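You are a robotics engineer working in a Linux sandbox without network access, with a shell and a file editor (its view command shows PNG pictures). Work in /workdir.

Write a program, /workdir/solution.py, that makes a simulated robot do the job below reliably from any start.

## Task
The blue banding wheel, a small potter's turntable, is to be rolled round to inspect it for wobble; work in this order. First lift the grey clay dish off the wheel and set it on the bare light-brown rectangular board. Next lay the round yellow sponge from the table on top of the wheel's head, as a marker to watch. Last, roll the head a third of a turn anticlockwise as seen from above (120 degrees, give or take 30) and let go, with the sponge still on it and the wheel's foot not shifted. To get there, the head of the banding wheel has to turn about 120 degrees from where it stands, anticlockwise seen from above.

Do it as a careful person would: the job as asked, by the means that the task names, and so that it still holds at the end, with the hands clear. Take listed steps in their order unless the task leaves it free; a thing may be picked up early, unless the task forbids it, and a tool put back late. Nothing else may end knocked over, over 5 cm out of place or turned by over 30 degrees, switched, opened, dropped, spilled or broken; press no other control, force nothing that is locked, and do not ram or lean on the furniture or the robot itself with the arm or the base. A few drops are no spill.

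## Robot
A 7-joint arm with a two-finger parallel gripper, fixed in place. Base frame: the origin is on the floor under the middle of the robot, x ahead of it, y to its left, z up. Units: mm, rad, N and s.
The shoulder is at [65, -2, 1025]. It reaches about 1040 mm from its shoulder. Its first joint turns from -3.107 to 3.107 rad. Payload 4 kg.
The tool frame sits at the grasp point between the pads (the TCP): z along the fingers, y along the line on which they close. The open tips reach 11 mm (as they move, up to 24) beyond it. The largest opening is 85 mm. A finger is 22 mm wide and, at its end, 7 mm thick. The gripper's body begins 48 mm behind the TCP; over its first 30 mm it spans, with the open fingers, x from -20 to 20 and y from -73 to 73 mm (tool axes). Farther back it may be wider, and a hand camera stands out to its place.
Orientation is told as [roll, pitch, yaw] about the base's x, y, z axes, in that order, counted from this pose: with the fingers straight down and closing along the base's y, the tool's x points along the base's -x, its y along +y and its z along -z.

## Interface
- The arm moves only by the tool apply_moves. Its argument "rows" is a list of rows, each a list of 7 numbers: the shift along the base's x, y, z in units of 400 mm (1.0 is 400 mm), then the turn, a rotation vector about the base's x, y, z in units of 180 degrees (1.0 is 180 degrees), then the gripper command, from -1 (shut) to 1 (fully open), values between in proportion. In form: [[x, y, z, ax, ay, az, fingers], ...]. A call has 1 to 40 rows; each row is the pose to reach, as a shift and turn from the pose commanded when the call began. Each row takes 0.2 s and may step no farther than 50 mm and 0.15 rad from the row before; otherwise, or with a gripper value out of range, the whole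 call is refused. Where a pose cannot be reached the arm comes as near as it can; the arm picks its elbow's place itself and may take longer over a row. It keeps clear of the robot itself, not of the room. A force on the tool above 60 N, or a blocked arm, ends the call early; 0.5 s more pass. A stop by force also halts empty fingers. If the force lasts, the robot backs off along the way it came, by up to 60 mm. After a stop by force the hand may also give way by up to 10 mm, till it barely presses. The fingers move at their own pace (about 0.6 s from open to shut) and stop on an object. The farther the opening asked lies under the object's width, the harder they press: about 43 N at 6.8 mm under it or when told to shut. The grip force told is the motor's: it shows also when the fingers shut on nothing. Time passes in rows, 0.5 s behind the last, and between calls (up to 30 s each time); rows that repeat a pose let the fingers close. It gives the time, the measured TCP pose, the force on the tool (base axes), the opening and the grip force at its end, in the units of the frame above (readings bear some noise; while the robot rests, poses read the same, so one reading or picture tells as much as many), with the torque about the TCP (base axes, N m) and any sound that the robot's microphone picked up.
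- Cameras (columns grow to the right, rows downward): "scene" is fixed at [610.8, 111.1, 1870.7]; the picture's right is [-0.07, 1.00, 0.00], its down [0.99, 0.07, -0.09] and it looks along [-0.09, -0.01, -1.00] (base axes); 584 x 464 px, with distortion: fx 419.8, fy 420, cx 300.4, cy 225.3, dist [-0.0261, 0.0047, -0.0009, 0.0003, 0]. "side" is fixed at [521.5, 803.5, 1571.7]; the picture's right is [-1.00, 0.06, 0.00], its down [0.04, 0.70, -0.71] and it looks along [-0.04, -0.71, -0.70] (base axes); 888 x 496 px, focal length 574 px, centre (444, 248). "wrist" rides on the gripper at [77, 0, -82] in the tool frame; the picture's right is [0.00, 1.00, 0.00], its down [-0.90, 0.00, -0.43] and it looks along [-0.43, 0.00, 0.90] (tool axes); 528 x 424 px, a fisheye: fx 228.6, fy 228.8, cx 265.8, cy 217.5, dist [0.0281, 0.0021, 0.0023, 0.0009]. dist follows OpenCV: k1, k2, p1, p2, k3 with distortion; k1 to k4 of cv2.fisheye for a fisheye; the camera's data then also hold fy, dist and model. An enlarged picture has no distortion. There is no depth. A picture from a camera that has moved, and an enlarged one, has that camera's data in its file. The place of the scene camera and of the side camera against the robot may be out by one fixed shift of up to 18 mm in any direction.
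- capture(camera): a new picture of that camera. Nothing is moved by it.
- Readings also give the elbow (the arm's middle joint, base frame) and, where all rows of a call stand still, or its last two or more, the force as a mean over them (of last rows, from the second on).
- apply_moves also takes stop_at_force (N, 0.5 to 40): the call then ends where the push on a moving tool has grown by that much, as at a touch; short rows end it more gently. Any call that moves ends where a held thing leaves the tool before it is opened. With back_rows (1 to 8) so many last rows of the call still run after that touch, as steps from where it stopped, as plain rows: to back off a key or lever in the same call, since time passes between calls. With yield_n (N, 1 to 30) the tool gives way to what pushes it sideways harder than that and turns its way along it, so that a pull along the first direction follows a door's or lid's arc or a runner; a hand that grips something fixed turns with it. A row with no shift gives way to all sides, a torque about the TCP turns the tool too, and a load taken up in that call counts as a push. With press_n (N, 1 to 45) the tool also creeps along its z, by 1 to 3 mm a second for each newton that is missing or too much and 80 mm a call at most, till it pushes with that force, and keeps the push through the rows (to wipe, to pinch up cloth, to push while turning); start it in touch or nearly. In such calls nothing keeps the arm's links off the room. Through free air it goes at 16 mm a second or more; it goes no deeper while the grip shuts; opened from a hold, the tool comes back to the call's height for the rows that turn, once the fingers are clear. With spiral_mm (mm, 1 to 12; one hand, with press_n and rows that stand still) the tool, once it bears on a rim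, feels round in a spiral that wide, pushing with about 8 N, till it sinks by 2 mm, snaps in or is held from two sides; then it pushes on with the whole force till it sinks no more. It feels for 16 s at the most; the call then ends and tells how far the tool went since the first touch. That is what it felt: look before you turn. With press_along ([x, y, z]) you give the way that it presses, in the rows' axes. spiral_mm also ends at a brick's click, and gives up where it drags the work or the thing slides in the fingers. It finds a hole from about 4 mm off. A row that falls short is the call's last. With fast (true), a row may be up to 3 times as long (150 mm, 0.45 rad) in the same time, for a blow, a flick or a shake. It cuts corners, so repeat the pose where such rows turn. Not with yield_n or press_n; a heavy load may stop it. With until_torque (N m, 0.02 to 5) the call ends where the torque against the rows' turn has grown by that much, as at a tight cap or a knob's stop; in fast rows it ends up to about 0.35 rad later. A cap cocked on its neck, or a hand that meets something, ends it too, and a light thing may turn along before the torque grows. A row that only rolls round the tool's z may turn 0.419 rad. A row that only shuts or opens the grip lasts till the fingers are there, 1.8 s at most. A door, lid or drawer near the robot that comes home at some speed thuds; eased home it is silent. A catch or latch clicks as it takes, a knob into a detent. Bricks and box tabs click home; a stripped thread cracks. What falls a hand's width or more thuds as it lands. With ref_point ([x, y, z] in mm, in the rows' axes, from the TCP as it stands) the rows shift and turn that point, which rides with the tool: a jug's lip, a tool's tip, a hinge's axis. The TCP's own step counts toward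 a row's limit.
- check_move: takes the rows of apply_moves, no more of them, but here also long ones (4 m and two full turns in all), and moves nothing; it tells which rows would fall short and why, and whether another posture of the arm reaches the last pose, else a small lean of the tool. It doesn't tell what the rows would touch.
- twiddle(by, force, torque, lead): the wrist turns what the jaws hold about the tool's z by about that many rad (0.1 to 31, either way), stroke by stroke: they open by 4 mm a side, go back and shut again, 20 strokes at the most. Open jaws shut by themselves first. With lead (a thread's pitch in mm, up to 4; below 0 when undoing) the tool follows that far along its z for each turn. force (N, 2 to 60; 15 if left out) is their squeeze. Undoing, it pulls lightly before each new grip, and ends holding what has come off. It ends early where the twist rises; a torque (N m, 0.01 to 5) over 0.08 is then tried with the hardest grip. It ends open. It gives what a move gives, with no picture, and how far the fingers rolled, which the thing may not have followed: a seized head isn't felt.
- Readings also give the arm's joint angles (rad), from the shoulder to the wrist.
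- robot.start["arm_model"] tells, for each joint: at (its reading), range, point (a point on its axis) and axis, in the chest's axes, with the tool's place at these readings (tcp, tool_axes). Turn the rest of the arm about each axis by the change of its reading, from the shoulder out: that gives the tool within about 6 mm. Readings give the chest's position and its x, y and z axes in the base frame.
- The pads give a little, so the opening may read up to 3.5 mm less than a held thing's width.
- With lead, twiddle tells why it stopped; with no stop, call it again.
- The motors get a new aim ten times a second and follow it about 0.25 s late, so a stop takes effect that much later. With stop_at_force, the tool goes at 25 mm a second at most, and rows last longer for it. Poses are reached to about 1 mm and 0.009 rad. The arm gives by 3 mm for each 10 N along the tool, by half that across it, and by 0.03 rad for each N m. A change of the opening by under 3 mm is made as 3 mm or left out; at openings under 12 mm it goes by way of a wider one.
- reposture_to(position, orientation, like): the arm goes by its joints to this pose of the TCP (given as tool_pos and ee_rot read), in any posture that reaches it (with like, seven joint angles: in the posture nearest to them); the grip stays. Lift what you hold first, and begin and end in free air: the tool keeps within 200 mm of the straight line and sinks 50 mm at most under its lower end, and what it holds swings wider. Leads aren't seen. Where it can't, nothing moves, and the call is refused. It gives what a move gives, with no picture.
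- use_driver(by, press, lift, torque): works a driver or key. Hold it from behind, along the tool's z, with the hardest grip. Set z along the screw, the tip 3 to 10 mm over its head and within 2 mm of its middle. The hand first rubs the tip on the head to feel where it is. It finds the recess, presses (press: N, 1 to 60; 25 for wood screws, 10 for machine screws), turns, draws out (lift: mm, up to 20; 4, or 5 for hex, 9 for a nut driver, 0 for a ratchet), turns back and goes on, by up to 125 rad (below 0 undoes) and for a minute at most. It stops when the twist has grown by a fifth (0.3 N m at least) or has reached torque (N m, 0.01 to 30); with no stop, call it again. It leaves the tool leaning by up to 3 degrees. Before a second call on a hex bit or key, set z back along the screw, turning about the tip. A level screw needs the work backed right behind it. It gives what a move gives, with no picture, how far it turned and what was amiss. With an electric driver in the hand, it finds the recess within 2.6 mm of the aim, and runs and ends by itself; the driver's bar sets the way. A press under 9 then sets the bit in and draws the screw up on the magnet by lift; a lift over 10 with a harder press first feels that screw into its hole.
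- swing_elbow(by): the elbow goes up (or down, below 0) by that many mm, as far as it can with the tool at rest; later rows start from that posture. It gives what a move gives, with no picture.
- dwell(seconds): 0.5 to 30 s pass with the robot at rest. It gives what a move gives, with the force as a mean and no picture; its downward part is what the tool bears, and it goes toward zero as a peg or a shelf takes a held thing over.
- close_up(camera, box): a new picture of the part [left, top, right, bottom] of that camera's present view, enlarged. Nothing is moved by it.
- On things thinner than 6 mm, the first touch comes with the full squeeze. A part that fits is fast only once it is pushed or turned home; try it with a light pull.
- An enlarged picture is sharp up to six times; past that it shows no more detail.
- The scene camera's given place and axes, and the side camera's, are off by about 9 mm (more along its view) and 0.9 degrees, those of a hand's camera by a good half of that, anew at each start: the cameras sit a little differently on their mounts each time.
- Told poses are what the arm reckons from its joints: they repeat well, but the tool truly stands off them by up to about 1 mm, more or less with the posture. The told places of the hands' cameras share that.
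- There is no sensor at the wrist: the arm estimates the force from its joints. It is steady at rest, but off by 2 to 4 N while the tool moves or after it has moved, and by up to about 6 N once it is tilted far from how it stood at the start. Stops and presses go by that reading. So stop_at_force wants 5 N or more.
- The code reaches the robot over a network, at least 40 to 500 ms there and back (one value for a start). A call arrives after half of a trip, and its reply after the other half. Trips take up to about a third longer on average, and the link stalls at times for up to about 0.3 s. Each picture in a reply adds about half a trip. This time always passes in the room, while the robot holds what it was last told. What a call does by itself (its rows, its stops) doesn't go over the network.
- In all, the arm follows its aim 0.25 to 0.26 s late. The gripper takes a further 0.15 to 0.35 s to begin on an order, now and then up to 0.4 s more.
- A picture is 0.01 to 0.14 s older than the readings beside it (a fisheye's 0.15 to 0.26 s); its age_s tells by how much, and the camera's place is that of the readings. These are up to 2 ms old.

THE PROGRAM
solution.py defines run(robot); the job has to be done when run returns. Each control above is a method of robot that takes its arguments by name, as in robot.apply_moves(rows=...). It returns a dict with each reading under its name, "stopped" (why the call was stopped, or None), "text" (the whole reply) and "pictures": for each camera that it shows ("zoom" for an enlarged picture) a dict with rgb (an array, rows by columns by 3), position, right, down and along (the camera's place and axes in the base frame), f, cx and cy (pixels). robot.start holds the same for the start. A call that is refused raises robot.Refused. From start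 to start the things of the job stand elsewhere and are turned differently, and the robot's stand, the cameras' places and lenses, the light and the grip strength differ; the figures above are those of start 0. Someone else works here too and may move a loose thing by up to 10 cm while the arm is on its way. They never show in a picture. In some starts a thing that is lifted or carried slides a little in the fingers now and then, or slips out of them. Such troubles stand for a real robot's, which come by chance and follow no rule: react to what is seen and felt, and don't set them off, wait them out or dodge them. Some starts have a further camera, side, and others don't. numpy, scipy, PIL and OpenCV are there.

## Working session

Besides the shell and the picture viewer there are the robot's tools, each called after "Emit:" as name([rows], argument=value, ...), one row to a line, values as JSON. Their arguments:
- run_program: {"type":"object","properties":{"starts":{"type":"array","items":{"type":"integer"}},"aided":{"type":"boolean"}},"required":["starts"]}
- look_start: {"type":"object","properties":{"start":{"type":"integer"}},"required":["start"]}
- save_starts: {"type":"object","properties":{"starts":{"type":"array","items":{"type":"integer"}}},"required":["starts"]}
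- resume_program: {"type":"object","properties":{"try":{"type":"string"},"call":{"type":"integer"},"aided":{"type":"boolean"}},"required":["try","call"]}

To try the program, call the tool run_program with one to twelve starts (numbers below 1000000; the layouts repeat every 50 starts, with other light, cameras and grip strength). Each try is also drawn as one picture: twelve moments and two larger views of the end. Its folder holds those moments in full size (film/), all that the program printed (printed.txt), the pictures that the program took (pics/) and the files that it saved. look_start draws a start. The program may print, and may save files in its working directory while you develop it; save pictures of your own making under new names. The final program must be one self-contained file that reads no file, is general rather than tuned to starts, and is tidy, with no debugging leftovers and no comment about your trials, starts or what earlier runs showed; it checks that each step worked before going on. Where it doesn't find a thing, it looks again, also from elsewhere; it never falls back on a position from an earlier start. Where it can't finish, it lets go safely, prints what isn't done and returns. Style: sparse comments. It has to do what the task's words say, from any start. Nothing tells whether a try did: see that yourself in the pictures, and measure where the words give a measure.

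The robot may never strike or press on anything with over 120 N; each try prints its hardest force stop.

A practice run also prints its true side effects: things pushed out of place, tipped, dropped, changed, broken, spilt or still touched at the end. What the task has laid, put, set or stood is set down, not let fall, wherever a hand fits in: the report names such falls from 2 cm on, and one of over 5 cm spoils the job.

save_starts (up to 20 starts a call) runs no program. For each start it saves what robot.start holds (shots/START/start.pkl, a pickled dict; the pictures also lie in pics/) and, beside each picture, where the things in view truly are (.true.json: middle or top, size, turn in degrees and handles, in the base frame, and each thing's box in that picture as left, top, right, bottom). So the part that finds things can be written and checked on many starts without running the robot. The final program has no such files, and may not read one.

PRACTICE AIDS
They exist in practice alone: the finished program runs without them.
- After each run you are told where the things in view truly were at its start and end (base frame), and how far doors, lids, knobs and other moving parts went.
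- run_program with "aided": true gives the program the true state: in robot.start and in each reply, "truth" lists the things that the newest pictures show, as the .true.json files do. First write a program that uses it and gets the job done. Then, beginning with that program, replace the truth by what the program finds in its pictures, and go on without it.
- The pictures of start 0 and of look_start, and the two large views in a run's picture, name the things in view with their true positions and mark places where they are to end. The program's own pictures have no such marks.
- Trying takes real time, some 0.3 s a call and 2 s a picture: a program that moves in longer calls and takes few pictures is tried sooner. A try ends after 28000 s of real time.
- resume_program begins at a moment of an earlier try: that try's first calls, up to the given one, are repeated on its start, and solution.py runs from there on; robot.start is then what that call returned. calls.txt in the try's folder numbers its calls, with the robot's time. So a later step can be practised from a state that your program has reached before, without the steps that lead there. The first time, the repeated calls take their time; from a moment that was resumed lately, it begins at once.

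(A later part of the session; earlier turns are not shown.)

Emit:
run_program(starts=[18,13,50,51,52,53,54,55,56,57,58,59], aided=true)

```text
start 18: the program ran to its end; ended at 159 s after 68 calls; force stops 0; side effects: none; picture: runs/008_start18/film.png
truly, at the start (base frame, mm): clay dish middle [795.0, 365.0, 892.0], turned -90.0 degrees; spare board middle [420.0, 144.0, 783.0], turned -24.0 degrees; round sponge middle [831.0, -70.0, 798.0]; banding wheel top [795.0, 365.0, 880.0], turned -90.0 degrees; head of the banding wheel middle [795.0, 365.0, 871.0], turned to -0.0 degrees (shut 0.0, open 360.0)
truly, at the end (base frame, mm): clay dish middle [422.0, 151.0, 799.0], turned -61.0 degrees; spare board middle [420.0, 144.0, 783.0], turned -24.0 degrees; round sponge middle [798.0, 393.0, 898.0]; banding wheel top [795.0, 365.0, 880.0], turned 25.0 degrees; head of the banding wheel middle [795.0, 365.0, 871.0], turned to 114.6 degrees (shut 0.0, open 360.0); banding wheel middle [795.0, 365.0, 811.0], turned -90.0 degrees; rolling pin middle [919.0, 122.0, 801.0], turned 44.0 degrees; lever of the tile press middle [957.0, 545.0, 834.0], turned to -0.0 degrees (shut 0.0, open 88.0); lifting knob of the tile press middle [1000.0, 516.0, 809.0], slid to -0.0 (shut 0.0, open 10.0)
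truly, parts that move: head of the banding wheel turns from 0 (shut) to 360 (open) degrees: -0 at the start, -4.6 to 115.3 on the way, 114.6 at the end; lever of the tile press turns from 0 (shut) to 88 (open) degrees: -0 at the start, -0 to -0 on the way, -0 at the end; lifting knob of the tile press slides from 0 (shut) to 10 (open) mm: -0 at the start, -0 to -0 on the way, -0 at the end
REFUSED reposture_to it found no way there; nothing moved
The head has turned by 115 degrees.
calls 67

start 13: the program ran to its end; ended at 320 s after 111 calls; force stops 0; side effects: white slip tub was pushed out of place; blue rag was pushed out of place; dish was dropped, not set down; clay dish was let fall 11 cm into its place; picture: runs/008_start13/film.png
truly, at the start (base frame, mm): clay dish middle [728.0, 315.0, 892.0], turned -90.0 degrees; spare board middle [370.0, 206.0, 783.0], turned 5.0 degrees; round sponge middle [781.0, -120.0, 798.0]; banding wheel top [728.0, 315.0, 880.0], turned -90.0 degrees; head of the banding wheel middle [728.0, 315.0, 871.0], turned to -0.0 degrees (shut 0.0, open 360.0)
truly, at the end (base frame, mm): clay dish middle [562.0, 337.0, 819.0], turned -92.0 degrees; spare board middle [362.0, 204.0, 783.0], turned 8.0 degrees; round sponge middle [781.0, -120.0, 798.0]; banding wheel top [728.0, 315.0, 880.0], turned -91.0 degrees; head of the banding wheel middle [728.0, 315.0, 871.0], turned to -1.2 degrees (shut 0.0, open 360.0); sgraffito tool middle [724.0, -428.0, 794.0], turned -79.0 degrees; pencil middle [722.0, -400.0, 784.0], turned -32.0 degrees; steel stylus middle [767.0, -311.0, 782.0], turned -77.0 degrees; microfibre rag middle [906.0, -415.0, 791.0], its own corners [[855.0, -436.0, 782.0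], [955.0, -456.0, 785.0], [927.0, -379.0, 823.0], [848.0, -387.0, 788.0]], 55% lying open; slip tub middle [956.0, -493.0, 852.0], turned -87.0 degrees; paper pattern middle [670.0, -310.0, 781.0], its own corners [[541.0, -273.0, 780.0], [618.0, -431.0, 780.0], [789.0, -348.0, 786.0], [727.0, -220.0, 787.0]], 100% lying open; microfibre towel middle [880.0, -241.0, 815.0], its own corners [[789.0, -322.0, 785.0], [927.0, -368.0, 825.0], [979.0, -168.0, 787.0], [834.0, -118.0, 782.0]], 85% lying open; clay scrap middle [766.0, -246.0, 782.0], turned -90.0 degrees; strip of microfibre middle [966.0, -344.0, 810.0], its own corners [[1003.0, -421.0, 815.0], [985.0, -441.0, 782.0], [994.0, -248.0, 784.0], [963.0, -233.0, 813.0]], 71% lying open; clay lump middle [902.0, -273.0, 805.0], turned -90.0 degrees; clay slab middle [727.0, -603.0, 796.0], turned -92.0 degrees
truly, parts that move: head of the banding wheel turns from 0 (shut) to 360 (open) degrees: -0 at the start, -1.2 to 3.5 on the way, -1.2 at the end; lever of the tile press turns from 0 (shut) to 88 (open) degrees: -0 at the start, -0 to -0 on the way, -0 at the end; lifting knob of the tile press slides from 0 (shut) to 10 (open) mm: -0 at the start, -0 to -0 on the way, -0 at the end
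STOP 27 stopped in row 9: the held thing left the tool; the commanded pose is now the measured one
Stopped: the dish could not be set on the board. Not done: set the dish on the board, lay the sponge on the wheel, turn the head.
calls 111

start 50: the program ran to its end; ended at 160 s after 68 calls; force stops 0; side effects: none; picture: runs/008_start50/film.png
truly, at the start (base frame, mm): clay dish middle [700.0, 396.0, 892.0], turned -90.0 degrees; spare board middle [508.0, 63.0, 783.0], turned -177.0 degrees; round sponge middle [881.0, -120.0, 798.0]; banding wheel top [700.0, 396.0, 880.0], turned -90.0 degrees; head of the banding wheel middle [700.0, 396.0, 871.0], turned to -0.0 degrees (shut 0.0, open 360.0)
truly, at the end (base frame, mm): clay dish middle [511.0, 62.0, 799.0], turned -90.0 degrees; spare board middle [508.0, 63.0, 783.0], turned -177.0 degrees; round sponge middle [701.0, 421.0, 898.0]; banding wheel top [700.0, 396.0, 880.0], turned 29.0 degrees; head of the banding wheel middle [700.0, 396.0, 871.0], turned to 119.3 degrees (shut 0.0, open 360.0); banding wheel middle [700.0, 396.0, 811.0], turned -90.0 degrees; rolling pin middle [824.0, 152.0, 801.0], turned 44.0 degrees
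truly, parts that move: head of the banding wheel turns from 0 (shut) to 360 (open) degrees: -0 at the start, -0 to 121.2 on the way, 119.3 at the end; lever of the tile press turns from 0 (shut) to 88 (open) degrees: -0 at the start, -0 to -0 on the way, -0 at the end; lifting knob of the tile press slides from 0 (shut) to 10 (open) mm: -0 at the start, -0 to -0 on the way, -0 at the end
The head has turned by 111 degrees.
calls 68

start 51: the program ran to its end; ended at 171 s after 68 calls; force stops 0; side effects: none; picture: runs/008_start51/film.png
truly, at the start (base frame, mm): clay dish middle [843.0, 365.0, 892.0], turned -90.0 degrees; spare board middle [416.0, 82.0, 783.0], turned 57.0 degrees; round sponge middle [831.0, -70.0, 798.0]; banding wheel top [843.0, 365.0, 880.0], turned -90.0 degrees; head of the banding wheel middle [843.0, 365.0, 871.0], turned to -0.0 degrees (shut 0.0, open 360.0)
truly, at the end (base frame, mm): clay dish middle [419.0, 83.0, 799.0], turned -58.0 degrees; spare board middle [416.0, 82.0, 783.0], turned 57.0 degrees; round sponge middle [849.0, 391.0, 898.0]; banding wheel top [843.0, 365.0, 880.0], turned 30.0 degrees; head of the banding wheel middle [843.0, 365.0, 871.0], turned to 119.9 degrees (shut 0.0, open 360.0); lever of the tile press middle [957.0, 545.0, 834.0], turned to -0.0 degrees (shut 0.0, open 88.0); rolling pin middle [967.0, 122.0, 801.0], turned 44.0 degrees; lifting knob of the tile press middle [1000.0, 516.0, 809.0], slid to -0.0 (shut 0.0, open 10.0)
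truly, parts that move: head of the banding wheel turns from 0 (shut) to 360 (open) degrees: -0 at the start, -0.5 to 120.9 on the way, 119.9 at the end; lever of the tile press turns from 0 (shut) to 88 (open) degrees: -0 at the start, -0 to -0 on the way, -0 at the end; lifting knob of the tile press slides from 0 (shut) to 10 (open) mm: -0 at the start, -0 to -0 on the way, -0 at the end
REFUSED reposture_to it found no way there; nothing moved
The head has turned by 113 degrees.
calls 67

start 52: the program ran to its end; ended at 144 s after 66 calls; force stops 0; side effects: none; picture: runs/008_start52/film.png
truly, at the start (base frame, mm): clay dish middle [810.0, 415.0, 892.0], turned -90.0 degrees; spare board middle [531.0, 303.0, 783.0], turned 24.0 degrees; round sponge middle [831.0, -20.0, 798.0]; banding wheel top [810.0, 415.0, 880.0], turned -90.0 degrees; head of the banding wheel middle [810.0, 415.0, 871.0], turned to -0.0 degrees (shut 0.0, open 360.0)
truly, at the end (base frame, mm): clay dish middle [531.0, 302.0, 799.0], turned -111.0 degrees; spare board middle [531.0, 303.0, 783.0], turned 24.0 degrees; round sponge middle [810.0, 442.0, 898.0]; banding wheel top [810.0, 415.0, 880.0], turned 30.0 degrees; head of the banding wheel middle [810.0, 415.0, 871.0], turned to 119.8 degrees (shut 0.0, open 360.0); banding wheel middle [810.0, 415.0, 811.0], turned -90.0 degrees; rolling pin middle [934.0, 172.0, 801.0], turned 44.0 degrees; lever of the tile press middle [957.0, 595.0, 834.0], turned to -0.0 degrees (shut 0.0, open 88.0); lifting knob of the tile press middle [1000.0, 566.0, 809.0], slid to -0.0 (shut 0.0, open 10.0)
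truly, parts that move: head of the banding wheel turns from 0 (shut) to 360 (open) degrees: -0 at the start, -1.5 to 120.8 on the way, 119.8 at the end; lever of the tile press turns from 0 (shut) to 88 (open) degrees: -0 at the start, -0 to -0 on the way, -0 at the end; lifting knob of the tile press slides from 0 (shut) to 10 (open) mm: -0 at the start, -0 to -0 on the way, -0 at the end
The head has turned by 115 degrees.
calls 66

start 53: the program ran to its end; ended at 160 s after 67 calls; force stops 0; side effects: none; picture: runs/008_start53/film.png
truly, at the start (base frame, mm): clay dish middle [799.0, 315.0, 892.0], turned -90.0 degrees; spare board middle [446.0, 73.0, 783.0], turned 101.0 degrees; round sponge middle [881.0, -120.0, 798.0]; banding wheel top [799.0, 315.0, 880.0], turned -90.0 degrees; head of the banding wheel middle [799.0, 315.0, 871.0], turned to -0.0 degrees (shut 0.0, open 360.0)
truly, at the end (base frame, mm): clay dish middle [445.0, 79.0, 799.0], turned -71.0 degrees; spare board middle [446.0, 73.0, 783.0], turned 101.0 degrees; round sponge middle [803.0, 340.0, 898.0]; banding wheel top [799.0, 315.0, 880.0], turned 26.0 degrees; head of the banding wheel middle [799.0, 315.0, 871.0], turned to 115.9 degrees (shut 0.0, open 360.0); banding wheel middle [799.0, 315.0, 811.0], turned -90.0 degrees; rolling pin middle [923.0, 72.0, 801.0], turned 44.0 degrees; lever of the tile press middle [1007.0, 495.0, 834.0], turned to -0.0 degrees (shut 0.0, open 88.0); lifting knob of the tile press middle [1050.0, 466.0, 809.0], slid to -0.0 (shut 0.0, open 10.0)
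truly, parts that move: head of the banding wheel turns from 0 (shut) to 360 (open) degrees: -0 at the start, -1.2 to 119.2 on the way, 115.9 at the end; lever of the tile press turns from 0 (shut) to 88 (open) degrees: -0 at the start, -0 to -0 on the way, -0 at the end; lifting knob of the tile press slides from 0 (shut) to 10 (open) mm: -0 at the start, -0 to -0 on the way, -0 at the end
REFUSED reposture_to it found no way there; nothing moved
The head has turned by 108 degrees.
calls 66

start 54: the program ran to its end; ended at 185 s after 84 calls; force stops 0; side effects: none; picture: runs/008_start54/film.png
truly, at the start (base frame, mm): clay dish middle [528.0, 415.0, 892.0], turned -90.0 degrees; spare board middle [341.0, 69.0, 783.0], turned 79.0 degrees; round sponge middle [781.0, -20.0, 798.0]; banding wheel top [528.0, 415.0, 880.0], turned -90.0 degrees; head of the banding wheel middle [528.0, 415.0, 871.0], turned to -0.0 degrees (shut 0.0, open 360.0)
truly, at the end (base frame, mm): clay dish middle [339.0, 73.0, 799.0], turned -89.0 degrees; spare board middle [341.0, 69.0, 783.0], turned 79.0 degrees; round sponge middle [520.0, 440.0, 898.0]; banding wheel top [528.0, 415.0, 880.0], turned 33.0 degrees; head of the banding wheel middle [528.0, 415.0, 871.0], turned to 123.3 degrees (shut 0.0, open 360.0); banding wheel middle [528.0, 415.0, 811.0], turned -90.0 degrees; rolling pin middle [653.0, 172.0, 801.0], turned 44.0 degrees
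truly, parts that move: head of the banding wheel turns from 0 (shut) to 360 (open) degrees: -0 at the start, -0 to 124.1 on the way, 123.3 at the end; lever of the tile press turns from 0 (shut) to 88 (open) degrees: -0 at the start, -0 to -0 on the way, -0 at the end; lifting knob of the tile press slides from 0 (shut) to 10 (open) mm: -0 at the start, -0 to -0 on the way, -0 at the end
STOP 27 stopped in row 6: the held thing left the tool; the commanded pose is now the measured one
The head has turned by 114 degrees.
calls 84

start 55: the program ran to its end; ended at 163 s after 70 calls; force stops 0; side effects: none; picture: runs/008_start55/film.png
truly, at the start (base frame, mm): clay dish middle [725.0, 315.0, 892.0], turned -90.0 degrees; spare board middle [442.0, 58.0, 783.0], turned 148.0 degrees; round sponge middle [831.0, -120.0, 798.0]; banding wheel top [725.0, 315.0, 880.0], turned -90.0 degrees; head of the banding wheel middle [725.0, 315.0, 871.0], turned to -0.0 degrees (shut 0.0, open 360.0)
truly, at the end (base frame, mm): clay dish middle [439.0, 55.0, 799.0], turned -70.0 degrees; spare board middle [442.0, 58.0, 783.0], turned 148.0 degrees; round sponge middle [729.0, 343.0, 898.0]; banding wheel top [725.0, 315.0, 880.0], turned 23.0 degrees; head of the banding wheel middle [725.0, 315.0, 871.0], turned to 112.7 degrees (shut 0.0, open 360.0); rolling pin middle [850.0, 72.0, 801.0], turned 44.0 degrees; lever of the tile press middle [957.0, 495.0, 834.0], turned to -0.0 degrees (shut 0.0, open 88.0)
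truly, parts that move: head of the banding wheel turns from 0 (shut) to 360 (open) degrees: -0 at the start, -3.4 to 115.5 on the way, 112.7 at the end; lever of the tile press turns from 0 (shut) to 88 (open) degrees: -0 at the start, -0 to -0 on the way, -0 at the end; lifting knob of the tile press slides from 0 (shut) to 10 (open) mm: -0 at the start, -0 to -0 on the way, -0 at the end
REFUSED reposture_to it found no way there; nothing moved
The head has turned by 110 degrees.
calls 69

start 56: the program ran to its end; ended at 157 s after 68 calls; force stops 0; side effects: none; picture: runs/008_start56/film.png
truly, at the start (base frame, mm): clay dish middle [737.0, 415.0, 892.0], turned -90.0 degrees; spare board middle [401.0, 290.0, 783.0], turned 136.0 degrees; round sponge middle [831.0, -20.0, 798.0]; banding wheel top [737.0, 415.0, 880.0], turned -90.0 degrees; head of the banding wheel middle [737.0, 415.0, 871.0], turned to -0.0 degrees (shut 0.0, open 360.0); clay scrap middle [679.0, -75.0, 783.0], turned -90.0 degrees; clay scrap middle [708.0, -55.0, 792.0], turned -87.0 degrees; clay scrap middle [720.0, -53.0, 783.0], turned -90.0 degrees; clay scrap middle [748.0, -49.0, 790.0], turned -90.0 degrees; clay scrap middle [749.0, -22.0, 783.0], turned -90.0 degrees; clay scrap middle [748.0, -53.0, 783.0], turned -90.0 degrees; clay scrap middle [747.0, -92.0, 783.0], turned -90.0 degrees
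truly, at the end (base frame, mm): clay dish middle [401.0, 288.0, 799.0], turned -112.0 degrees; spare board middle [401.0, 290.0, 783.0], turned 136.0 degrees; round sponge middle [737.0, 442.0, 898.0]; banding wheel top [737.0, 415.0, 880.0], turned 24.0 degrees; head of the banding wheel middle [737.0, 415.0, 871.0], turned to 114.1 degrees (shut 0.0, open 360.0); banding wheel middle [737.0, 415.0, 811.0], turned -90.0 degrees; rolling pin middle [861.0, 172.0, 801.0], turned 44.0 degrees; lever of the tile press middle [957.0, 595.0, 834.0], turned to -0.0 degrees (shut 0.0, open 88.0)
truly, parts that move: head of the banding wheel turns from 0 (shut) to 360 (open) degrees: -0 at the start, -2.3 to 115.2 on the way, 114.1 at the end; lever of the tile press turns from 0 (shut) to 88 (open) degrees: -0 at the start, -0 to -0 on the way, -0 at the end; lifting knob of the tile press slides from 0 (shut) to 10 (open) mm: -0 at the start, -0 to -0 on the way, -0 at the end
REFUSED reposture_to it found no way there; nothing moved
The head has turned by 111 degrees.
calls 67

start 57: the program ran to its end; ended at 186 s after 67 calls; force stops 0; side effects: none; picture: runs/008_start57/film.png
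truly, at the start (base frame, mm): clay dish middle [669.0, 365.0, 892.0], turned -90.0 degrees; spare board middle [508.0, 128.0, 783.0], turned -1.0 degrees; round sponge middle [881.0, -70.0, 798.0]; banding wheel top [669.0, 365.0, 880.0], turned -90.0 degrees; head of the banding wheel middle [669.0, 365.0, 871.0], turned to -0.0 degrees (shut 0.0, open 360.0)
truly, at the end (base frame, mm): clay dish middle [513.0, 127.0, 799.0], turned -60.0 degrees; spare board middle [508.0, 128.0, 783.0], turned -1.0 degrees; round sponge middle [671.0, 391.0, 898.0]; banding wheel top [669.0, 365.0, 880.0], turned 29.0 degrees; head of the banding wheel middle [669.0, 365.0, 871.0], turned to 118.7 degrees (shut 0.0, open 360.0); banding wheel middle [669.0, 365.0, 811.0], turned -90.0 degrees; rolling pin middle [793.0, 122.0, 801.0], turned 44.0 degrees
truly, parts that move: head of the banding wheel turns from 0 (shut) to 360 (open) degrees: -0 at the start, -0 to 119.9 on the way, 118.7 at the end; lever of the tile press turns from 0 (shut) to 88 (open) degrees: -0 at the start, -0 to -0 on the way, -0 at the end; lifting knob of the tile press slides from 0 (shut) to 10 (open) mm: -0 at the start, -0 to -0 on the way, -0 at the end
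The head has turned by 110 degrees.
calls 67

start 58: the program ran to its end; ended at 168 s after 67 calls; force stops 0; side effects: none; picture: runs/008_start58/film.png
truly, at the start (base frame, mm): clay dish middle [829.0, 265.0, 892.0], turned -90.0 degrees; spare board middle [443.0, -39.0, 783.0], turned -8.0 degrees; round sponge middle [831.0, -170.0, 798.0]; banding wheel top [829.0, 265.0, 880.0], turned -90.0 degrees; head of the banding wheel middle [829.0, 265.0, 871.0], turned to -0.0 degrees (shut 0.0, open 360.0); banding wheel middle [829.0, 265.0, 811.0], turned -90.0 degrees
truly, at the end (base frame, mm): clay dish middle [444.0, -39.0, 799.0], turned -80.0 degrees; spare board middle [443.0, -39.0, 783.0], turned -8.0 degrees; round sponge middle [835.0, 290.0, 898.0]; banding wheel top [829.0, 265.0, 880.0], turned 26.0 degrees; head of the banding wheel middle [829.0, 265.0, 871.0], turned to 115.7 degrees (shut 0.0, open 360.0); banding wheel middle [829.0, 265.0, 811.0], turned -90.0 degrees; lever of the tile press middle [957.0, 445.0, 834.0], turned to -0.0 degrees (shut 0.0, open 88.0); rolling pin middle [953.0, 22.0, 801.0], turned 44.0 degrees; lifting knob of the tile press middle [1000.0, 416.0, 809.0], slid to -0.0 (shut 0.0, open 10.0)
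truly, parts that move: head of the banding wheel turns from 0 (shut) to 360 (open) degrees: -0 at the start, -0.3 to 117.8 on the way, 115.7 at the end; lever of the tile press turns from 0 (shut) to 88 (open) degrees: -0 at the start, -0 to -0 on the way, -0 at the end; lifting knob of the tile press slides from 0 (shut) to 10 (open) mm: -0 at the start, -0 to -0 on the way, -0 at the end
The head has turned by 110 degrees.
calls 67

start 59: the program ran to its end; ended at 153 s after 68 calls; force stops 0; side effects: none; picture: runs/008_start59/film.png
truly, at the start (base frame, mm): clay dish middle [525.0, 365.0, 892.0], turned -90.0 degrees; spare board middle [343.0, -84.0, 783.0], turned -74.0 degrees; round sponge middle [781.0, -70.0, 798.0]; banding wheel top [525.0, 365.0, 880.0], turned -90.0 degrees; head of the banding wheel middle [525.0, 365.0, 871.0], turned to -0.0 degrees (shut 0.0, open 360.0)
truly, at the end (base frame, mm): clay dish middle [342.0, -88.0, 799.0], turned -100.0 degrees; spare board middle [343.0, -84.0, 783.0], turned -74.0 degrees; round sponge middle [521.0, 390.0, 898.0]; banding wheel top [525.0, 365.0, 880.0], turned 25.0 degrees; head of the banding wheel middle [525.0, 365.0, 871.0], turned to 115.2 degrees (shut 0.0, open 360.0); banding wheel middle [525.0, 365.0, 811.0], turned -90.0 degrees; rolling pin middle [649.0, 122.0, 801.0], turned 44.0 degrees
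truly, parts that move: head of the banding wheel turns from 0 (shut) to 360 (open) degrees: -0 at the start, -0.7 to 118 on the way, 115.2 at the end; lever of the tile press turns from 0 (shut) to 88 (open) degrees: -0 at the start, -0 to -0 on the way, -0 at the end; lifting knob of the tile press slides from 0 (shut) to 10 (open) mm: -0 at the start, -0 to -0 on the way, -0 at the end
REFUSED reposture_to it found no way there; nothing moved
The head has turned by 109 degrees.
calls 67
```

```bash
cd /workdir; sed -n '/measure_wheel/,$p' runs/008_start13/log.txt | grep -v 'T banding\|T head\|T round' | cut -c1-200 | head -120
```

```text
    ** measure_wheel -> [729.93, 315.76, 878.64]
15 capture {'camera': 'scene'}
       T clay dish [728.0, 315.0, 892.0] 0
       T spare board [370.0, 206.0, 783.0] 0
    search_board -> (0.75, [387.0, 202.39, 785.64], 0.10)
16 reposture_to 0 {} t 53.8 [620.8, 264.3, 998.6] [0.002, 0.785, -2.703] F [0.3, -0.2, -1.6] gap 85.2 0.1 q [0.44, 0.38, 0.0, 1.87, 0.02, 0.1, -0.02]   
17 capture {'camera': 'wrist'}
       T clay dish [728.0, 315.0, 892.0] 0
       T spare board [370.0, 206.0, 783.0] 0
    search_rings -> (0.58, [729.93, 315.76, 874.64])
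    fit_ring -> (1.00, [730.24, 315.97, 879.02], [0.32, 0.12])
18 close_up {'camera': 'wrist', 'box': [149, 70, 379, 300]}
       T clay dish [728.0, 315.0, 892.0] 0
       T spare board [370.0, 206.0, 783.0] 0
    fit_ring -> (1.00, [730.0, 315.48, 878.98], [0.14, 0.0])
    fit_ring -> (1.00, [730.13, 315.55, 878.64], [0.0, 0.0])
    ** inspect_dish -> ([730.13, 315.55, 878.64], arr(3, 3), View)
    ** setting_azimuth -> -0.55
19 apply_moves 3 {} t 58.9 [621.2, 264.1, 998.7] [0.0, 0.785, -2.705] F [0.1, -0.2, -1.5] gap 17.6 0.1 q [0.44, 0.38, 0.0, 1.87, 0.02, 0.1, -0.02]   
20 reposture_to 0 {} t 64.4 [582.7, 320.8, 998.8] [-1.028, 0.0, 1.538] F [-1.5, 0.6, -0.1] gap 17.6 0.1 q [0.82, 0.52, -0.11, 1.89, -1.51, -0.82, -0.67]   
21 apply_moves 2 {} t 65.8 [583.6, 319.0, 959.4] [-1.028, 0.0, 1.546] F [0.1, -0.5, 2.1] gap 17.6 0.1 q [0.81, 0.59, -0.12, 1.93, -1.38, -0.83, -0.82]   
22 capture {'camera': 'wrist'}
       T clay dish [728.0, 315.0, 892.0] 0
       T spare board [370.0, 206.0, 783.0] 0
    search_rings -> (0.68, [734.13, 315.55, 878.64])
23 apply_moves 7 {'stop_at_force': 10} t 69.9 [616.7, 318.9, 924.1] [-1.033, 0.004, 1.539] F [-0.1, -0.4, -0.4] gap 17.6 0.1 q [0.78, 0.7, -0.1, 1.88, -1.28, -0.81, -0.9]   
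24 apply_moves 6 {'stop_at_force': 8} t 72.5 [643.0, 317.9, 908.8] [-1.03, -0.004, 1.539] F [-2.5, 1.9, 0.4] gap 17.6 0.0 q [0.74, 0.75, -0.09, 1.82, -1.23, -0.78, -0.92]   
25 apply_moves 3 {} t 74.6 [643.1, 318.3, 911.5] [-1.047, -0.007, 1.539] F [-2.3, -1.0, 2.6] gap 4.8 37.9 q [0.74, 0.75, -0.09, 1.83, -1.21, -0.79, -0.94]   
    ** pick_dish -> True
26 apply_moves 6 {} t 76.9 [642.2, 318.2, 958.3] [-1.007, 0.002, 1.543] F [-0.7, -3.5, -3.5] gap 4.8 37.2 q [0.73, 0.65, -0.09, 1.79, -1.41, -0.72, -0.69]   
27 apply_moves 11 {} t 79.4 [475.4, 323.3, 962.4] [-1.035, 0.002, 1.547] F [-1.8, 0.2, 1.1] gap 0.0 31.6 q [1.0, 0.52, -0.19, 2.1, -1.5, -1.0, -0.94] stopped in row 9: the held thing left the tool; th
28 apply_moves 3 {} t 81.4 [475.1, 323.4, 962.6] [-1.035, 0.0, 1.547] F [-1.5, -0.8, -2.2] gap 17.9 0.1 q [1.0, 0.52, -0.19, 2.1, -1.5, -1.0, -0.94]   
29 apply_moves 6 {} t 83.7 [436.7, 323.7, 985.2] [-1.035, 0.002, 1.547] F [-0.6, 0.8, -0.6] gap 17.9 0.1 q [1.07, 0.45, -0.23, 2.13, -1.62, -1.07, -0.89]   
30 apply_moves 1 {} t 84.9 [436.7, 323.8, 998.5] [-1.035, 0.002, 1.547] F [-2.2, -0.1, 0.7] gap 17.9 0.0 q [1.07, 0.42, -0.23, 2.11, -1.65, -1.07, -0.84]   
31 apply_moves 3 {} t 87.1 [436.7, 324.0, 998.3] [-1.035, 0.0, 1.547] F [-1.2, -0.7, 0.4] gap 84.8 0.0 q [1.07, 0.42, -0.23, 2.11, -1.65, -1.07, -0.84]   
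32 capture {'camera': 'scene'}
       T clay dish [562.0, 337.0, 819.0] 32
       T spare board [362.0, 204.0, 783.0] 0
    search_rings -> (0.41, [924.0, -330.61, 781.64])
    search_rings -> (0.33, [743.93, 309.76, 878.64])
33 reposture_to 0 {} t 94.1 [721.2, -252.2, 998.3] [-0.002, 0.787, 2.768] F [0.0, -0.5, 0.0] gap 84.8 0.0 q [-0.36, 0.55, 0.01, 1.57, 0.0, 0.23, -0.01]   
34 capture {'camera': 'wrist'}
       T clay dish [562.0, 337.0, 819.0] 32
       T spare board [362.0, 204.0, 783.0] 0
    search_rings -> (0.39, [868.0, -280.61, 777.64])
    fit_ring -> (0.44, [855.74, -273.94, 797.64], [-1.8, -12.47])
    search_rings -> (0.74, [892.0, -456.61, 777.64])
    fit_ring -> (0.69, [882.17, -448.6, 795.46], [-1.18, 6.11])
35 close_up {'camera': 'wrist', 'box': [223, 41, 453, 271]}
       T clay dish [562.0, 337.0, 819.0] 32
       T spare board [362.0, 204.0, 783.0] 0
    fit_ring -> (0.71, [890.34, -457.29, 777.93], [-0.32, 1.1])
    fit_ring -> (0.69, [889.47, -456.9, 778.64], [0.0, 0.0])
    ** inspect_dish -> ([889.47, -456.9, 778.64], arr(3, 3), View)
    search_board -> (-0.10, [519.0, 114.39, 785.64], 1.95)
36 capture {'camera': 'scene'}
       T clay dish [562.0, 337.0, 819.0] 32
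       T spare board [362.0, 204.0, 783.0] 0
    search_board -> (0.76, [379.0, 198.39, 785.64], 0.14)
    ** setting_azimuth -> -0.55
37 apply_moves 3 {} t 109.0 [721.7, -252.4, 999.1] [-0.002, 0.786, 2.768] F [-2.2, -0.2, -1.7] gap 17.6 0.1 q [-0.36, 0.55, 0.01, 1.57, 0.0, 0.23, -0.01]   
38 reposture_to 0 {} t 115.4 [819.1, -327.7, 998.7] [-1.033, 0.002, 0.499] F [0.1, 1.3, 2.1] gap 17.6 0.0 q [-0.26, 0.98, -0.29, 0.96, -1.75, -0.96, -0.06]   
39 apply_moves 6 {} t 117.9 [819.5, -327.3, 859.0] [-1.031, 0.0, 0.497] F [-0.2, 0.3, -1.1] gap 17.6 0.1 q [-0.22, 1.15, -0.16, 1.04, -1.61, -0.85, -0.37]   
40 capture {'camera': 'wrist'}
       T clay dish [562.0, 337.0, 819.0] 32
       T spare board [362.0, 204.0, 783.0] 0
    search_rings -> (0.48, [815.47, -410.9, 778.64])
41 apply_moves 7 {'stop_at_force': 10} t 121.9 [835.4, -357.4, 824.8] [-1.031, 0.0, 0.497] F [-1.9, 4.2, 0.5] gap 17.6 0.0 q [-0.25, 1.26, -0.16, 0.91, -1.61, -0.82, -0.33]   
42 apply_moves 6 {'stop_at_force': 8} t 124.3 [849.0, -376.5, 811.9] [-1.021, -0.007, 0.499] F [-3.8, 5.2, 3.2] gap 17.6 0.1 q [-0.28, 1.32, -0.18, 0.79, -1.65, -0.8, -0.23]   
43 apply_moves 3 {} t 126.3 [847.9, -380.5, 809.0] [-1.024, 0.002, 0.499] F [-1.9, -1.3, -2.0] gap 0.0 32.3 q [-0.28, 1.33, -0.18, 0.78, -1.64, -0.8, -0.23]   
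    ** pick_dish -> False
44 apply_moves 3 {} t 128.3 [848.1, -379.4, 810.1] [-1.021, 0.0, 0.501] F [-1.1, 3.0, 2.2] gap 17.6 0.0 q [-0.28, 1.32, -0.18, 0.78, -1.64, -0.8, -0.23]   
45 apply_moves 6 {} t 130.5 [828.9, -346.6, 832.9] [-1.026, 0.001, 0.501] F [-3.2, -2.2, -1.2] gap 17.9 0.1 q [-0.24, 1.22, -0.16, 0.96, -1.61, -0.83, -0.35]   
46 apply_moves 7 {} t 133.0 [829.6, -347.1, 998.8] [-1.025, 0.0, 0.499] F [-1.1, -0.4, -1.0] gap 17.9 0.1 q [-0.28, 1.02, -0.29, 0.87, -1.79, -0.96, 0.02]   
47 apply_moves 3 {} t 135.5 [829.6, -346.9, 998.2] [-1.025, 0.001, 0.501] F [-0.3, 0.1, -1.5] gap 84.8 0.1 q [-0.28, 1.02, -0.29, 0.87, -1.78, -0.95, 0.02]   
48 reposture_to 0 {} t 141.8 [696.9, -349.7, 998.7] [-0.005, 0.784, 2.625] F [1.1, -0.5, -0.4] gap 84.8 0.0 q [-0.5, 0.59, 0.0, 1.5, 0.0, 0.27, -0.02]   
49 capture {'camera': 'wrist'}
       T clay dish [562.0, 337.0, 819.0] 32
       T spare board [362.0, 204.0, 783.0] 0
    search_rings -> (0.39, [913.47, -464.9, 778.64])
    fit_ring -> (0.83, [910.2, -461.81, 784.49], [1.11, 1.63])
50 close_up {'camera': 'wrist', 'box': [146, 33, 376, 263]}
       T clay dish [562.0, 337.0, 819.0] 32
       T spare board [362.0, 204.0, 783.0] 0
    fit_ring -> (0.78, [910.66, -462.74, 781.93], [0.61, 1.51])
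    ** inspect_dish -> ([910.66, -462.74, 781.93], arr(3, 3), View)
    search_board -> (-0.24, [479.0, 74.39, 785.64], 1.92)
51 capture {'camera': 'scene'}
       T clay dish [562.0, 337.0, 819.0] 32
       T spare board [362.0, 204.0, 783.0] 0
    search_board -> (0.76, [379.0, 198.39, 785.64], 0.14)
    ** setting_azimuth -> -0.55
52 apply_moves 3 {} t 154.7 [697.1, -349.7, 998.7] [-0.005, 0.784, 2.625] F [1.0, -0.4, -0.3] gap 18.5 0.1 q [-0.5, 0.59, 0.0, 1.5, 0.0, 0.27, -0.02]   
53 reposture_to 0 {} t 161.2 [841.8, -333.9, 998.8] [-1.009, 0.017, 0.501] F [-1.6, 0.5, 0.8] gap 18.5 0.1 q [-0.26, 1.06, -0.34, 0.77, -1.79, -1.02, 0.1]   
54 apply_moves 6 {} t 163.8 [842.5, -334.7, 865.7] [-1.007, 0.019, 0.494] F [-0.2, 1.3, -0.6] gap 18.5 0.1 q [-0.24, 1.22, -0.26, 0.86, -1.67, -0.91, -0.17]   
55 capture {'camera': 'wrist'}
       T clay dish [562.0, 337.0, 819.0] 32
       T spare board [362.0, 204.0, 783.0] 0
    search_rings -> (0.47, [950.66, -516.74, 781.93])
56 apply_moves 7 {'stop_at_force': 10} t 167.7 [858.2, -363.3, 830.6] [-1.005, 0.019, 0.492] F [-3.0, 1.7, -1.6] gap 18.5 0.0 q [-0.27, 1.33, -0.26, 0.7, -1.68, -0.88, -0.1]   
57 apply_moves 7 {'stop_at_force': 8} t 170.3 [871.6, -382.6, 816.4] [-1.007, 0.017, 0.506] F [-2.1, 5.6, 1.2] gap 18.5 0.0 q [-0.28, 1.4, -0.28, 0.57, -1.7, -0.86, -0.01]   
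58 apply_moves 3 {} t 172.3 [869.4, -386.0, 813.9] [-1.007, 0.017, 0.506] F [-0.4, 0.8, -0.3] gap 0.0 29.5 q [-0.29, 1.4, -0.27, 0.58, -1.7, -0.85, -0.03]   
    ** pick_dish -> False
59 apply_moves 3 {} t 174.5 [869.7, -384.6, 813.8] [-1.005, 0.016, 0.508] F [-0.9, 2.0, -1.6] gap 17.9 0.0 q [-0.29, 1.4, -0.28, 0.58, -1.7, -0.85, -0.03]   
60 apply_moves 6 {} t 176.6 [851.6, -353.2, 838.6] [-1.009, 0.017, 0.506] F [-2.0, 1.8, 1.6] gap 17.9 0.0 q [-0.26, 1.28, -0.25, 0.79, -1.66, -0.87, -0.16]   
61 apply_moves 7 {} t 179.0 [851.6, -353.5, 998.5] [-1.007, 0.017, 0.506] F [-0.8, 0.4, -0.4] gap 17.9 0.0 q [-0.29, 1.1, -0.37, 0.68, -1.8, -1.01, 0.17]   
62 apply_moves 3 {} t 181.5 [851.9, -353.2, 997.8] [-1.007, 0.017, 0.506] F [-2.3, 0.0, 0.6] gap 85.2 0.1 q [-0.29, 1.1, -0.37, 0.68, -1.79, -1.01, 0.17]   
63 reposture_to 0 {} t 188.0 [720.8, -359.0, 998.8] [-0.002, 0.784, 2.635] F [-1.8, -1.5, -1.8] gap 85.2 0.1 q [-0.49, 0.65, 0.02, 1.4, -0.02, 0.32, 0.0]   
64 capture {'camera': 'wrist'}
       T clay dish [562.0, 337.0, 819.0] 32
       T spare board [362.0, 204.0, 783.0] 0
    search_rings -> (0.39, [916.66, -474.74, 777.93])
    fit_ring -> (0.80, [913.55, -472.64, 782.47], [0.73, 1.87])
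65 close_up {'camera': 'wrist', 'box': [154, 42, 384, 272]}
       T clay dish [562.0, 337.0, 819.0] 32
       T spare board [362.0, 204.0, 783.0] 0
    fit_ring -> (0.82, [913.79, -473.34, 779.98], [0.24, 1.78])
    ** inspect_dish -> ([913.79, -473.34, 779.98], arr(3, 3), View)
    search_board -> (-0.23, [515.0, 114.39, 785.64], 2.20)
66 capture {'camera': 'scene'}
```

View /workdir/runs/008_start13/film.png

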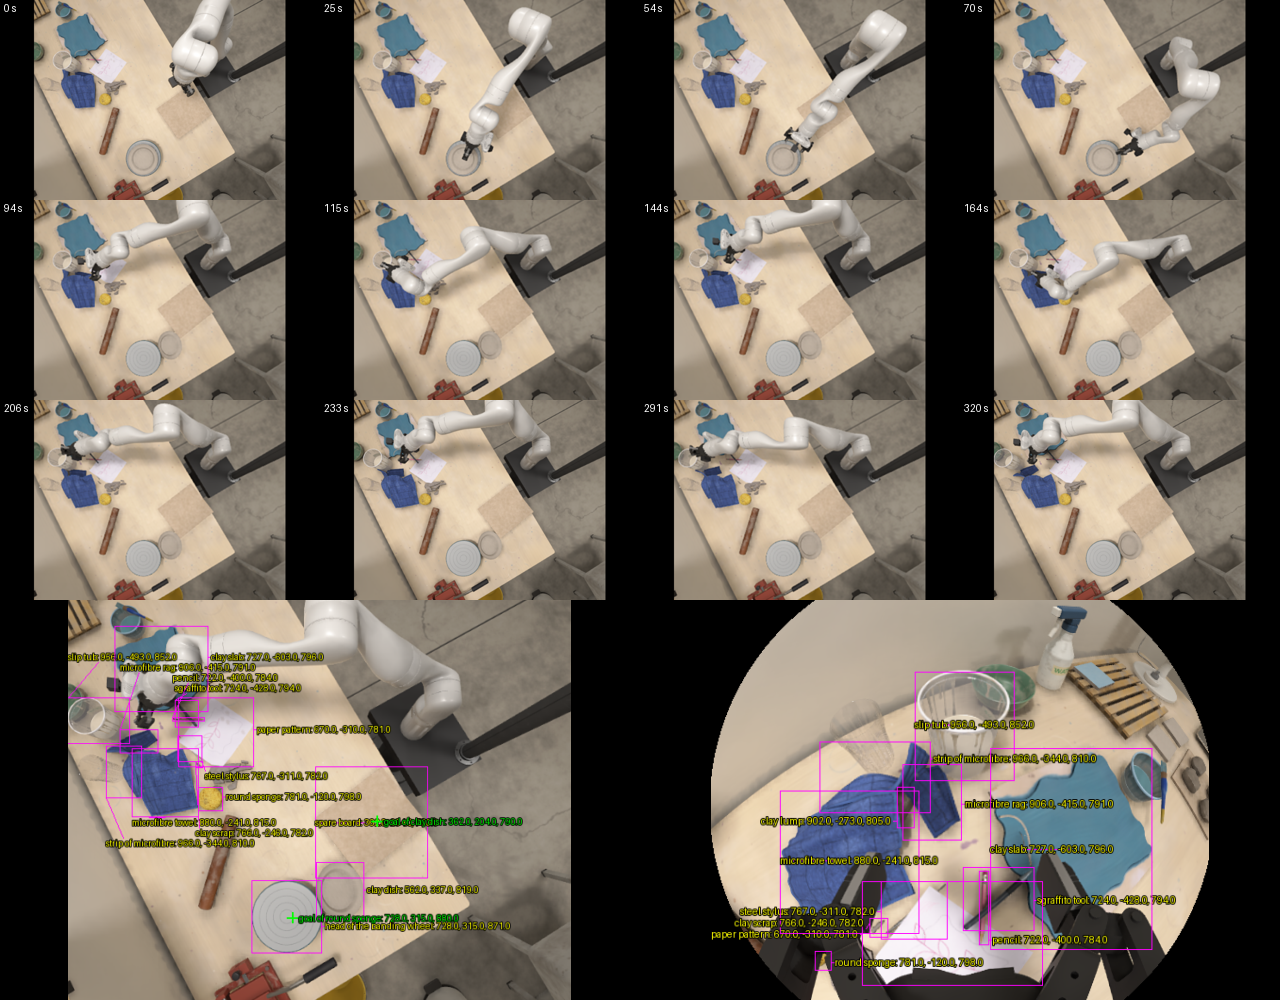

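```bash
cd /workdir; sed -n '/^24 /,/set_dish_down -> True/p' runs/008_start54/log.txt | grep -v 'T banding\|T round\|T spare' | cut -c1-190 | head -70; for s in 18 51 53 55 56 59; do echo "== $s"; grep -v '^   ' runs/008_start$s/log.txt | grep -B1 -A1 REFUSED | cut -c1-190; done
```

```text
24 apply_moves 7 {'stop_at_force': 8} t 60.4 [513.0, 328.9, 909.9] [-1.03, 0.003, 2.976] F [0.0, 0.4, -1.8] gap 18.0 0.0 q [-0.53, 1.12, -1.18, 1.94, 0.03, 0.15, -0.27]   
25 apply_moves 3 {} t 62.1 [513.0, 328.8, 910.3] [-1.038, 0.002, 2.976] F [0.7, 2.5, 0.1] gap 4.4 21.2 q [-0.53, 1.13, -1.19, 1.94, 0.03, 0.15, -0.27]   
    ** pick_dish -> True
26 apply_moves 6 {} t 63.9 [512.5, 329.4, 961.5] [-1.018, 0.002, 2.974] F [1.0, 0.1, -1.5] gap 6.4 22.9 q [-0.55, 1.0, -1.23, 1.91, -0.03, 0.24, -0.33]   
27 apply_moves 11 {} t 65.5 [497.0, 237.5, 962.3] [-1.028, 0.002, 2.974] F [0.6, 1.3, 0.0] gap 0.0 19.1 q [-0.82, 1.05, -1.32, 1.98, 0.05, 0.38, -0.28] stopped in row 6: the held thing left 
28 apply_moves 3 {} t 66.9 [497.2, 237.3, 961.8] [-1.026, 0.002, 2.974] F [1.0, 1.3, -0.3] gap 18.0 0.0 q [-0.82, 1.05, -1.32, 1.98, 0.05, 0.38, -0.28]   
29 apply_moves 6 {} t 68.7 [490.7, 199.3, 985.9] [-1.026, 0.002, 2.973] F [-0.1, 1.3, 0.7] gap 18.0 0.0 q [-0.94, 1.02, -1.38, 1.96, 0.03, 0.5, -0.26]   
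30 apply_moves 1 {} t 69.5 [490.6, 199.4, 999.9] [-1.026, 0.002, 2.974] F [0.7, 0.0, -0.3] gap 18.0 0.0 q [-0.95, 1.0, -1.4, 1.95, 0.01, 0.52, -0.28]   
31 apply_moves 3 {} t 71.4 [490.5, 199.8, 999.2] [-1.026, 0.003, 2.973] F [-1.0, 0.0, -0.1] gap 84.8 0.1 q [-0.95, 1.0, -1.4, 1.95, 0.01, 0.52, -0.28]   
32 capture {'camera': 'scene'}
       T clay dish [525.0, 394.0, 892.0] 0
       T head of the banding wheel [528.0, 415.0, 871.0] 1.3
    search_rings -> (0.38, [-78.5, 54.29, 782.7])
    search_rings -> (0.78, [525.27, 411.09, 879.7])
33 reposture_to 0 {} t 77.3 [435.6, 330.5, 1000.5] [0.004, 0.782, -2.41] F [0.5, 1.0, 0.8] gap 84.8 0.1 q [0.65, 0.14, -0.06, 2.21, 0.1, 0.01, -0.09]   
34 capture {'camera': 'wrist'}
       T clay dish [525.0, 394.0, 892.0] 0
       T head of the banding wheel [528.0, 415.0, 871.0] 1.3
    search_rings -> (0.59, [525.27, 393.09, 879.7])
    fit_ring -> (1.00, [525.16, 393.77, 880.54], [0.01, 0.2])
35 close_up {'camera': 'wrist', 'box': [157, 72, 387, 302]}
       T clay dish [525.0, 394.0, 892.0] 0
       T head of the banding wheel [528.0, 415.0, 871.0] 1.3
    fit_ring -> (1.00, [524.36, 393.89, 880.01], [0.03, 0.07])
    fit_ring -> (1.00, [524.45, 393.98, 879.7], [0.0, 0.0])
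    ** inspect_dish -> ([524.45, 393.98, 879.7], arr(3, 3), View)
    ** setting_azimuth -> 1.41
36 apply_moves 3 {} t 80.2 [435.4, 330.8, 1000.3] [0.002, 0.782, -2.41] F [1.4, 1.4, -1.6] gap 18.4 0.1 q [0.66, 0.14, -0.06, 2.21, 0.1, 0.01, -0.09]   
37 reposture_to 0 {} t 86.3 [499.6, 248.7, 999.9] [-1.028, -0.003, 2.978] F [0.5, 0.3, -0.1] gap 18.4 0.1 q [-0.81, 0.97, -1.36, 1.93, -0.02, 0.44, -0.31]   
38 apply_moves 2 {} t 87.3 [500.7, 248.7, 960.6] [-1.033, 0.002, 2.974] F [0.5, 1.9, 0.0] gap 18.4 0.0 q [-0.78, 1.05, -1.31, 1.97, 0.02, 0.35, -0.26]   
39 capture {'camera': 'wrist'}
       T clay dish [525.0, 394.0, 892.0] 0
       T head of the banding wheel [528.0, 415.0, 871.0] 1.3
    search_rings -> (0.65, [524.45, 391.98, 879.7])
40 apply_moves 7 {'stop_at_force': 10} t 90.2 [505.5, 282.5, 925.5] [-1.031, 0.002, 2.976] F [-0.1, 0.1, -0.1] gap 18.4 0.0 q [-0.67, 1.1, -1.23, 1.98, 0.03, 0.24, -0.25]   
41 apply_moves 6 {'stop_at_force': 8} t 92.2 [510.9, 308.2, 909.5] [-1.031, 0.002, 2.976] F [1.3, 0.9, 0.1] gap 18.4 0.1 q [-0.59, 1.13, -1.2, 1.96, 0.04, 0.18, -0.25]   
42 apply_moves 3 {} t 93.8 [510.8, 308.2, 909.9] [-1.042, 0.0, 2.976] F [1.4, 0.9, 1.3] gap 4.4 21.4 q [-0.59, 1.14, -1.2, 1.96, 0.04, 0.17, -0.24]   
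    ** pick_dish -> True
43 apply_moves 6 {} t 95.6 [510.3, 307.8, 962.1] [-1.014, 0.002, 2.974] F [0.6, 1.7, -4.0] gap 4.0 21.1 q [-0.61, 1.0, -1.25, 1.92, -0.03, 0.28, -0.31]   
44 apply_moves 10 {} t 98.1 [479.4, 134.3, 961.9] [-1.026, -0.005, 2.974] F [1.2, 2.7, -2.8] gap 4.0 21.0 q [-1.09, 1.09, -1.36, 1.97, 0.06, 0.61, -0.16]   
45 apply_moves 6 {} t 99.9 [402.8, 65.0, 961.4] [-1.035, 0.0, 2.979] F [1.1, 0.4, -2.5] gap 4.0 20.5 q [-1.39, 1.11, -1.43, 2.09, 0.09, 0.75, -0.08]   
46 apply_moves 6 {} t 101.7 [323.9, -4.3, 961.9] [-1.03, 0.002, 2.976] F [2.0, 1.5, -2.3] gap 4.0 20.8 q [-1.71, 1.13, -1.48, 2.13, 0.12, 0.97, 0.01]   
47 capture {'camera': 'wrist'}
       T clay dish [338.0, 82.0, 941.0] 6
       T head of the banding wheel [528.0, 415.0, 871.0] 3.3
    search_board -> (0.72, [338.5, 69.29, 786.7], 1.36)
48 apply_moves 10 {} t 105.6 [324.4, -17.3, 845.0] [-1.028, 0.002, 2.978] F [1.6, 1.4, -3.1] gap 4.0 20.7 q [-1.64, 1.33, -1.21, 2.14, 0.34, 0.84, 0.12]   
49 apply_moves 12 {'stop_at_force': 14} t 108.5 [324.1, -17.0, 816.4] [-1.044, 0.0, 2.978] F [1.1, 0.4, 1.9] gap 4.4 21.5 q [-1.63, 1.4, -1.15, 2.13, 0.39, 0.82, 0.14]   
    ** set_dish_down -> True
== 18
37 apply_moves 3 {} t 90.9 [403.2, 14.1, 999.5] [-1.028, 0.0, 2.995] F [0.4, 1.4, -0.3] gap 85.1 0.1 q [-1.48, 1.06, -1.46, 1.95, 0.02, 0.99, -0.02]   
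REFUSED reposture_to it found no way there; nothing moved
38 apply_moves 17 {} t 99.1 [264.3, 272.1, 997.8] [0.002, 0.79, 2.468] F [-0.6, -1.3, 1.8] gap 85.1 0.1 q [0.88, 0.58, -0.91, 1.82, 0.86, 1.74, -2.74]   
== 51
37 apply_moves 3 {} t 98.9 [381.6, -43.0, 999.4] [-1.032, 0.002, 2.862] F [-4.4, 0.1, -3.3] gap 85.2 0.1 q [-1.68, 1.04, -1.45, 1.96, -0.0, 1.03, 0.04]   
REFUSED reposture_to it found no way there; nothing moved
38 apply_moves 18 {} t 105.5 [277.2, 237.7, 998.8] [-0.002, 0.789, 2.326] F [1.1, -0.1, 0.7] gap 85.2 0.1 q [-1.6, -0.39, -2.88, 1.86, 0.58, 1.38, -2.34]   
== 53
36 apply_moves 3 {} t 88.7 [403.5, -47.1, 998.6] [-1.032, 0.0, 2.835] F [-0.6, 1.3, -1.1] gap 85.1 0.1 q [-1.63, 1.04, -1.42, 1.93, -0.02, 1.01, 0.03]   
REFUSED reposture_to it found no way there; nothing moved
37 apply_moves 17 {} t 95.2 [278.3, 234.3, 998.2] [0.0, 0.782, 2.314] F [-0.1, 1.7, -0.8] gap 85.1 0.2 q [-1.6, -0.39, -2.86, 1.86, 0.57, 1.37, -2.34]   
== 55
39 apply_moves 3 {} t 96.8 [398.6, -66.4, 999.5] [-1.033, 0.005, 2.819] F [-0.1, -0.7, -0.5] gap 85.2 0.0 q [-1.68, 1.1, -1.48, 1.9, 0.06, 1.05, -0.04]   
REFUSED reposture_to it found no way there; nothing moved
40 apply_moves 18 {} t 102.8 [299.4, 222.3, 999.7] [-0.002, 0.787, 2.253] F [0.5, 1.0, 1.4] gap 85.2 0.0 q [-1.66, -0.4, -2.83, 1.85, 0.57, 1.37, -2.32]   
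== 56
37 apply_moves 3 {} t 89.0 [277.5, 324.6, 1000.6] [-1.031, -0.003, 1.276] F [-1.6, -0.6, -3.0] gap 85.1 0.0 q [1.43, 0.52, -0.32, 1.93, -2.12, -1.52, -1.0]   
REFUSED reposture_to it found no way there; nothing moved
38 apply_moves 18 {} t 93.7 [212.0, 355.0, 1001.1] [0.0, 0.792, 2.763] F [0.0, -1.4, -1.4] gap 85.1 0.0 q [1.26, 0.55, -0.64, 1.73, -2.27, -1.64, 0.59]   
== 59
36 apply_moves 3 {} t 88.2 [291.6, -207.7, 1000.6] [-1.028, 0.002, 2.758] F [-0.6, -0.8, -2.8] gap 85.2 0.1 q [-1.98, 1.17, -1.48, 1.68, 0.14, 1.47, 0.09]   
REFUSED reposture_to it found no way there; nothing moved
37 apply_moves 19 {} t 91.2 [219.7, -40.7, 1000.9] [-0.517, 0.41, 2.407] F [-0.4, -1.2, -0.9] gap 85.2 0.1 q [-3.07, 0.89, -2.53, 2.53, 0.08, 0.86, -0.19]  ['out of reach, approached as far 
```

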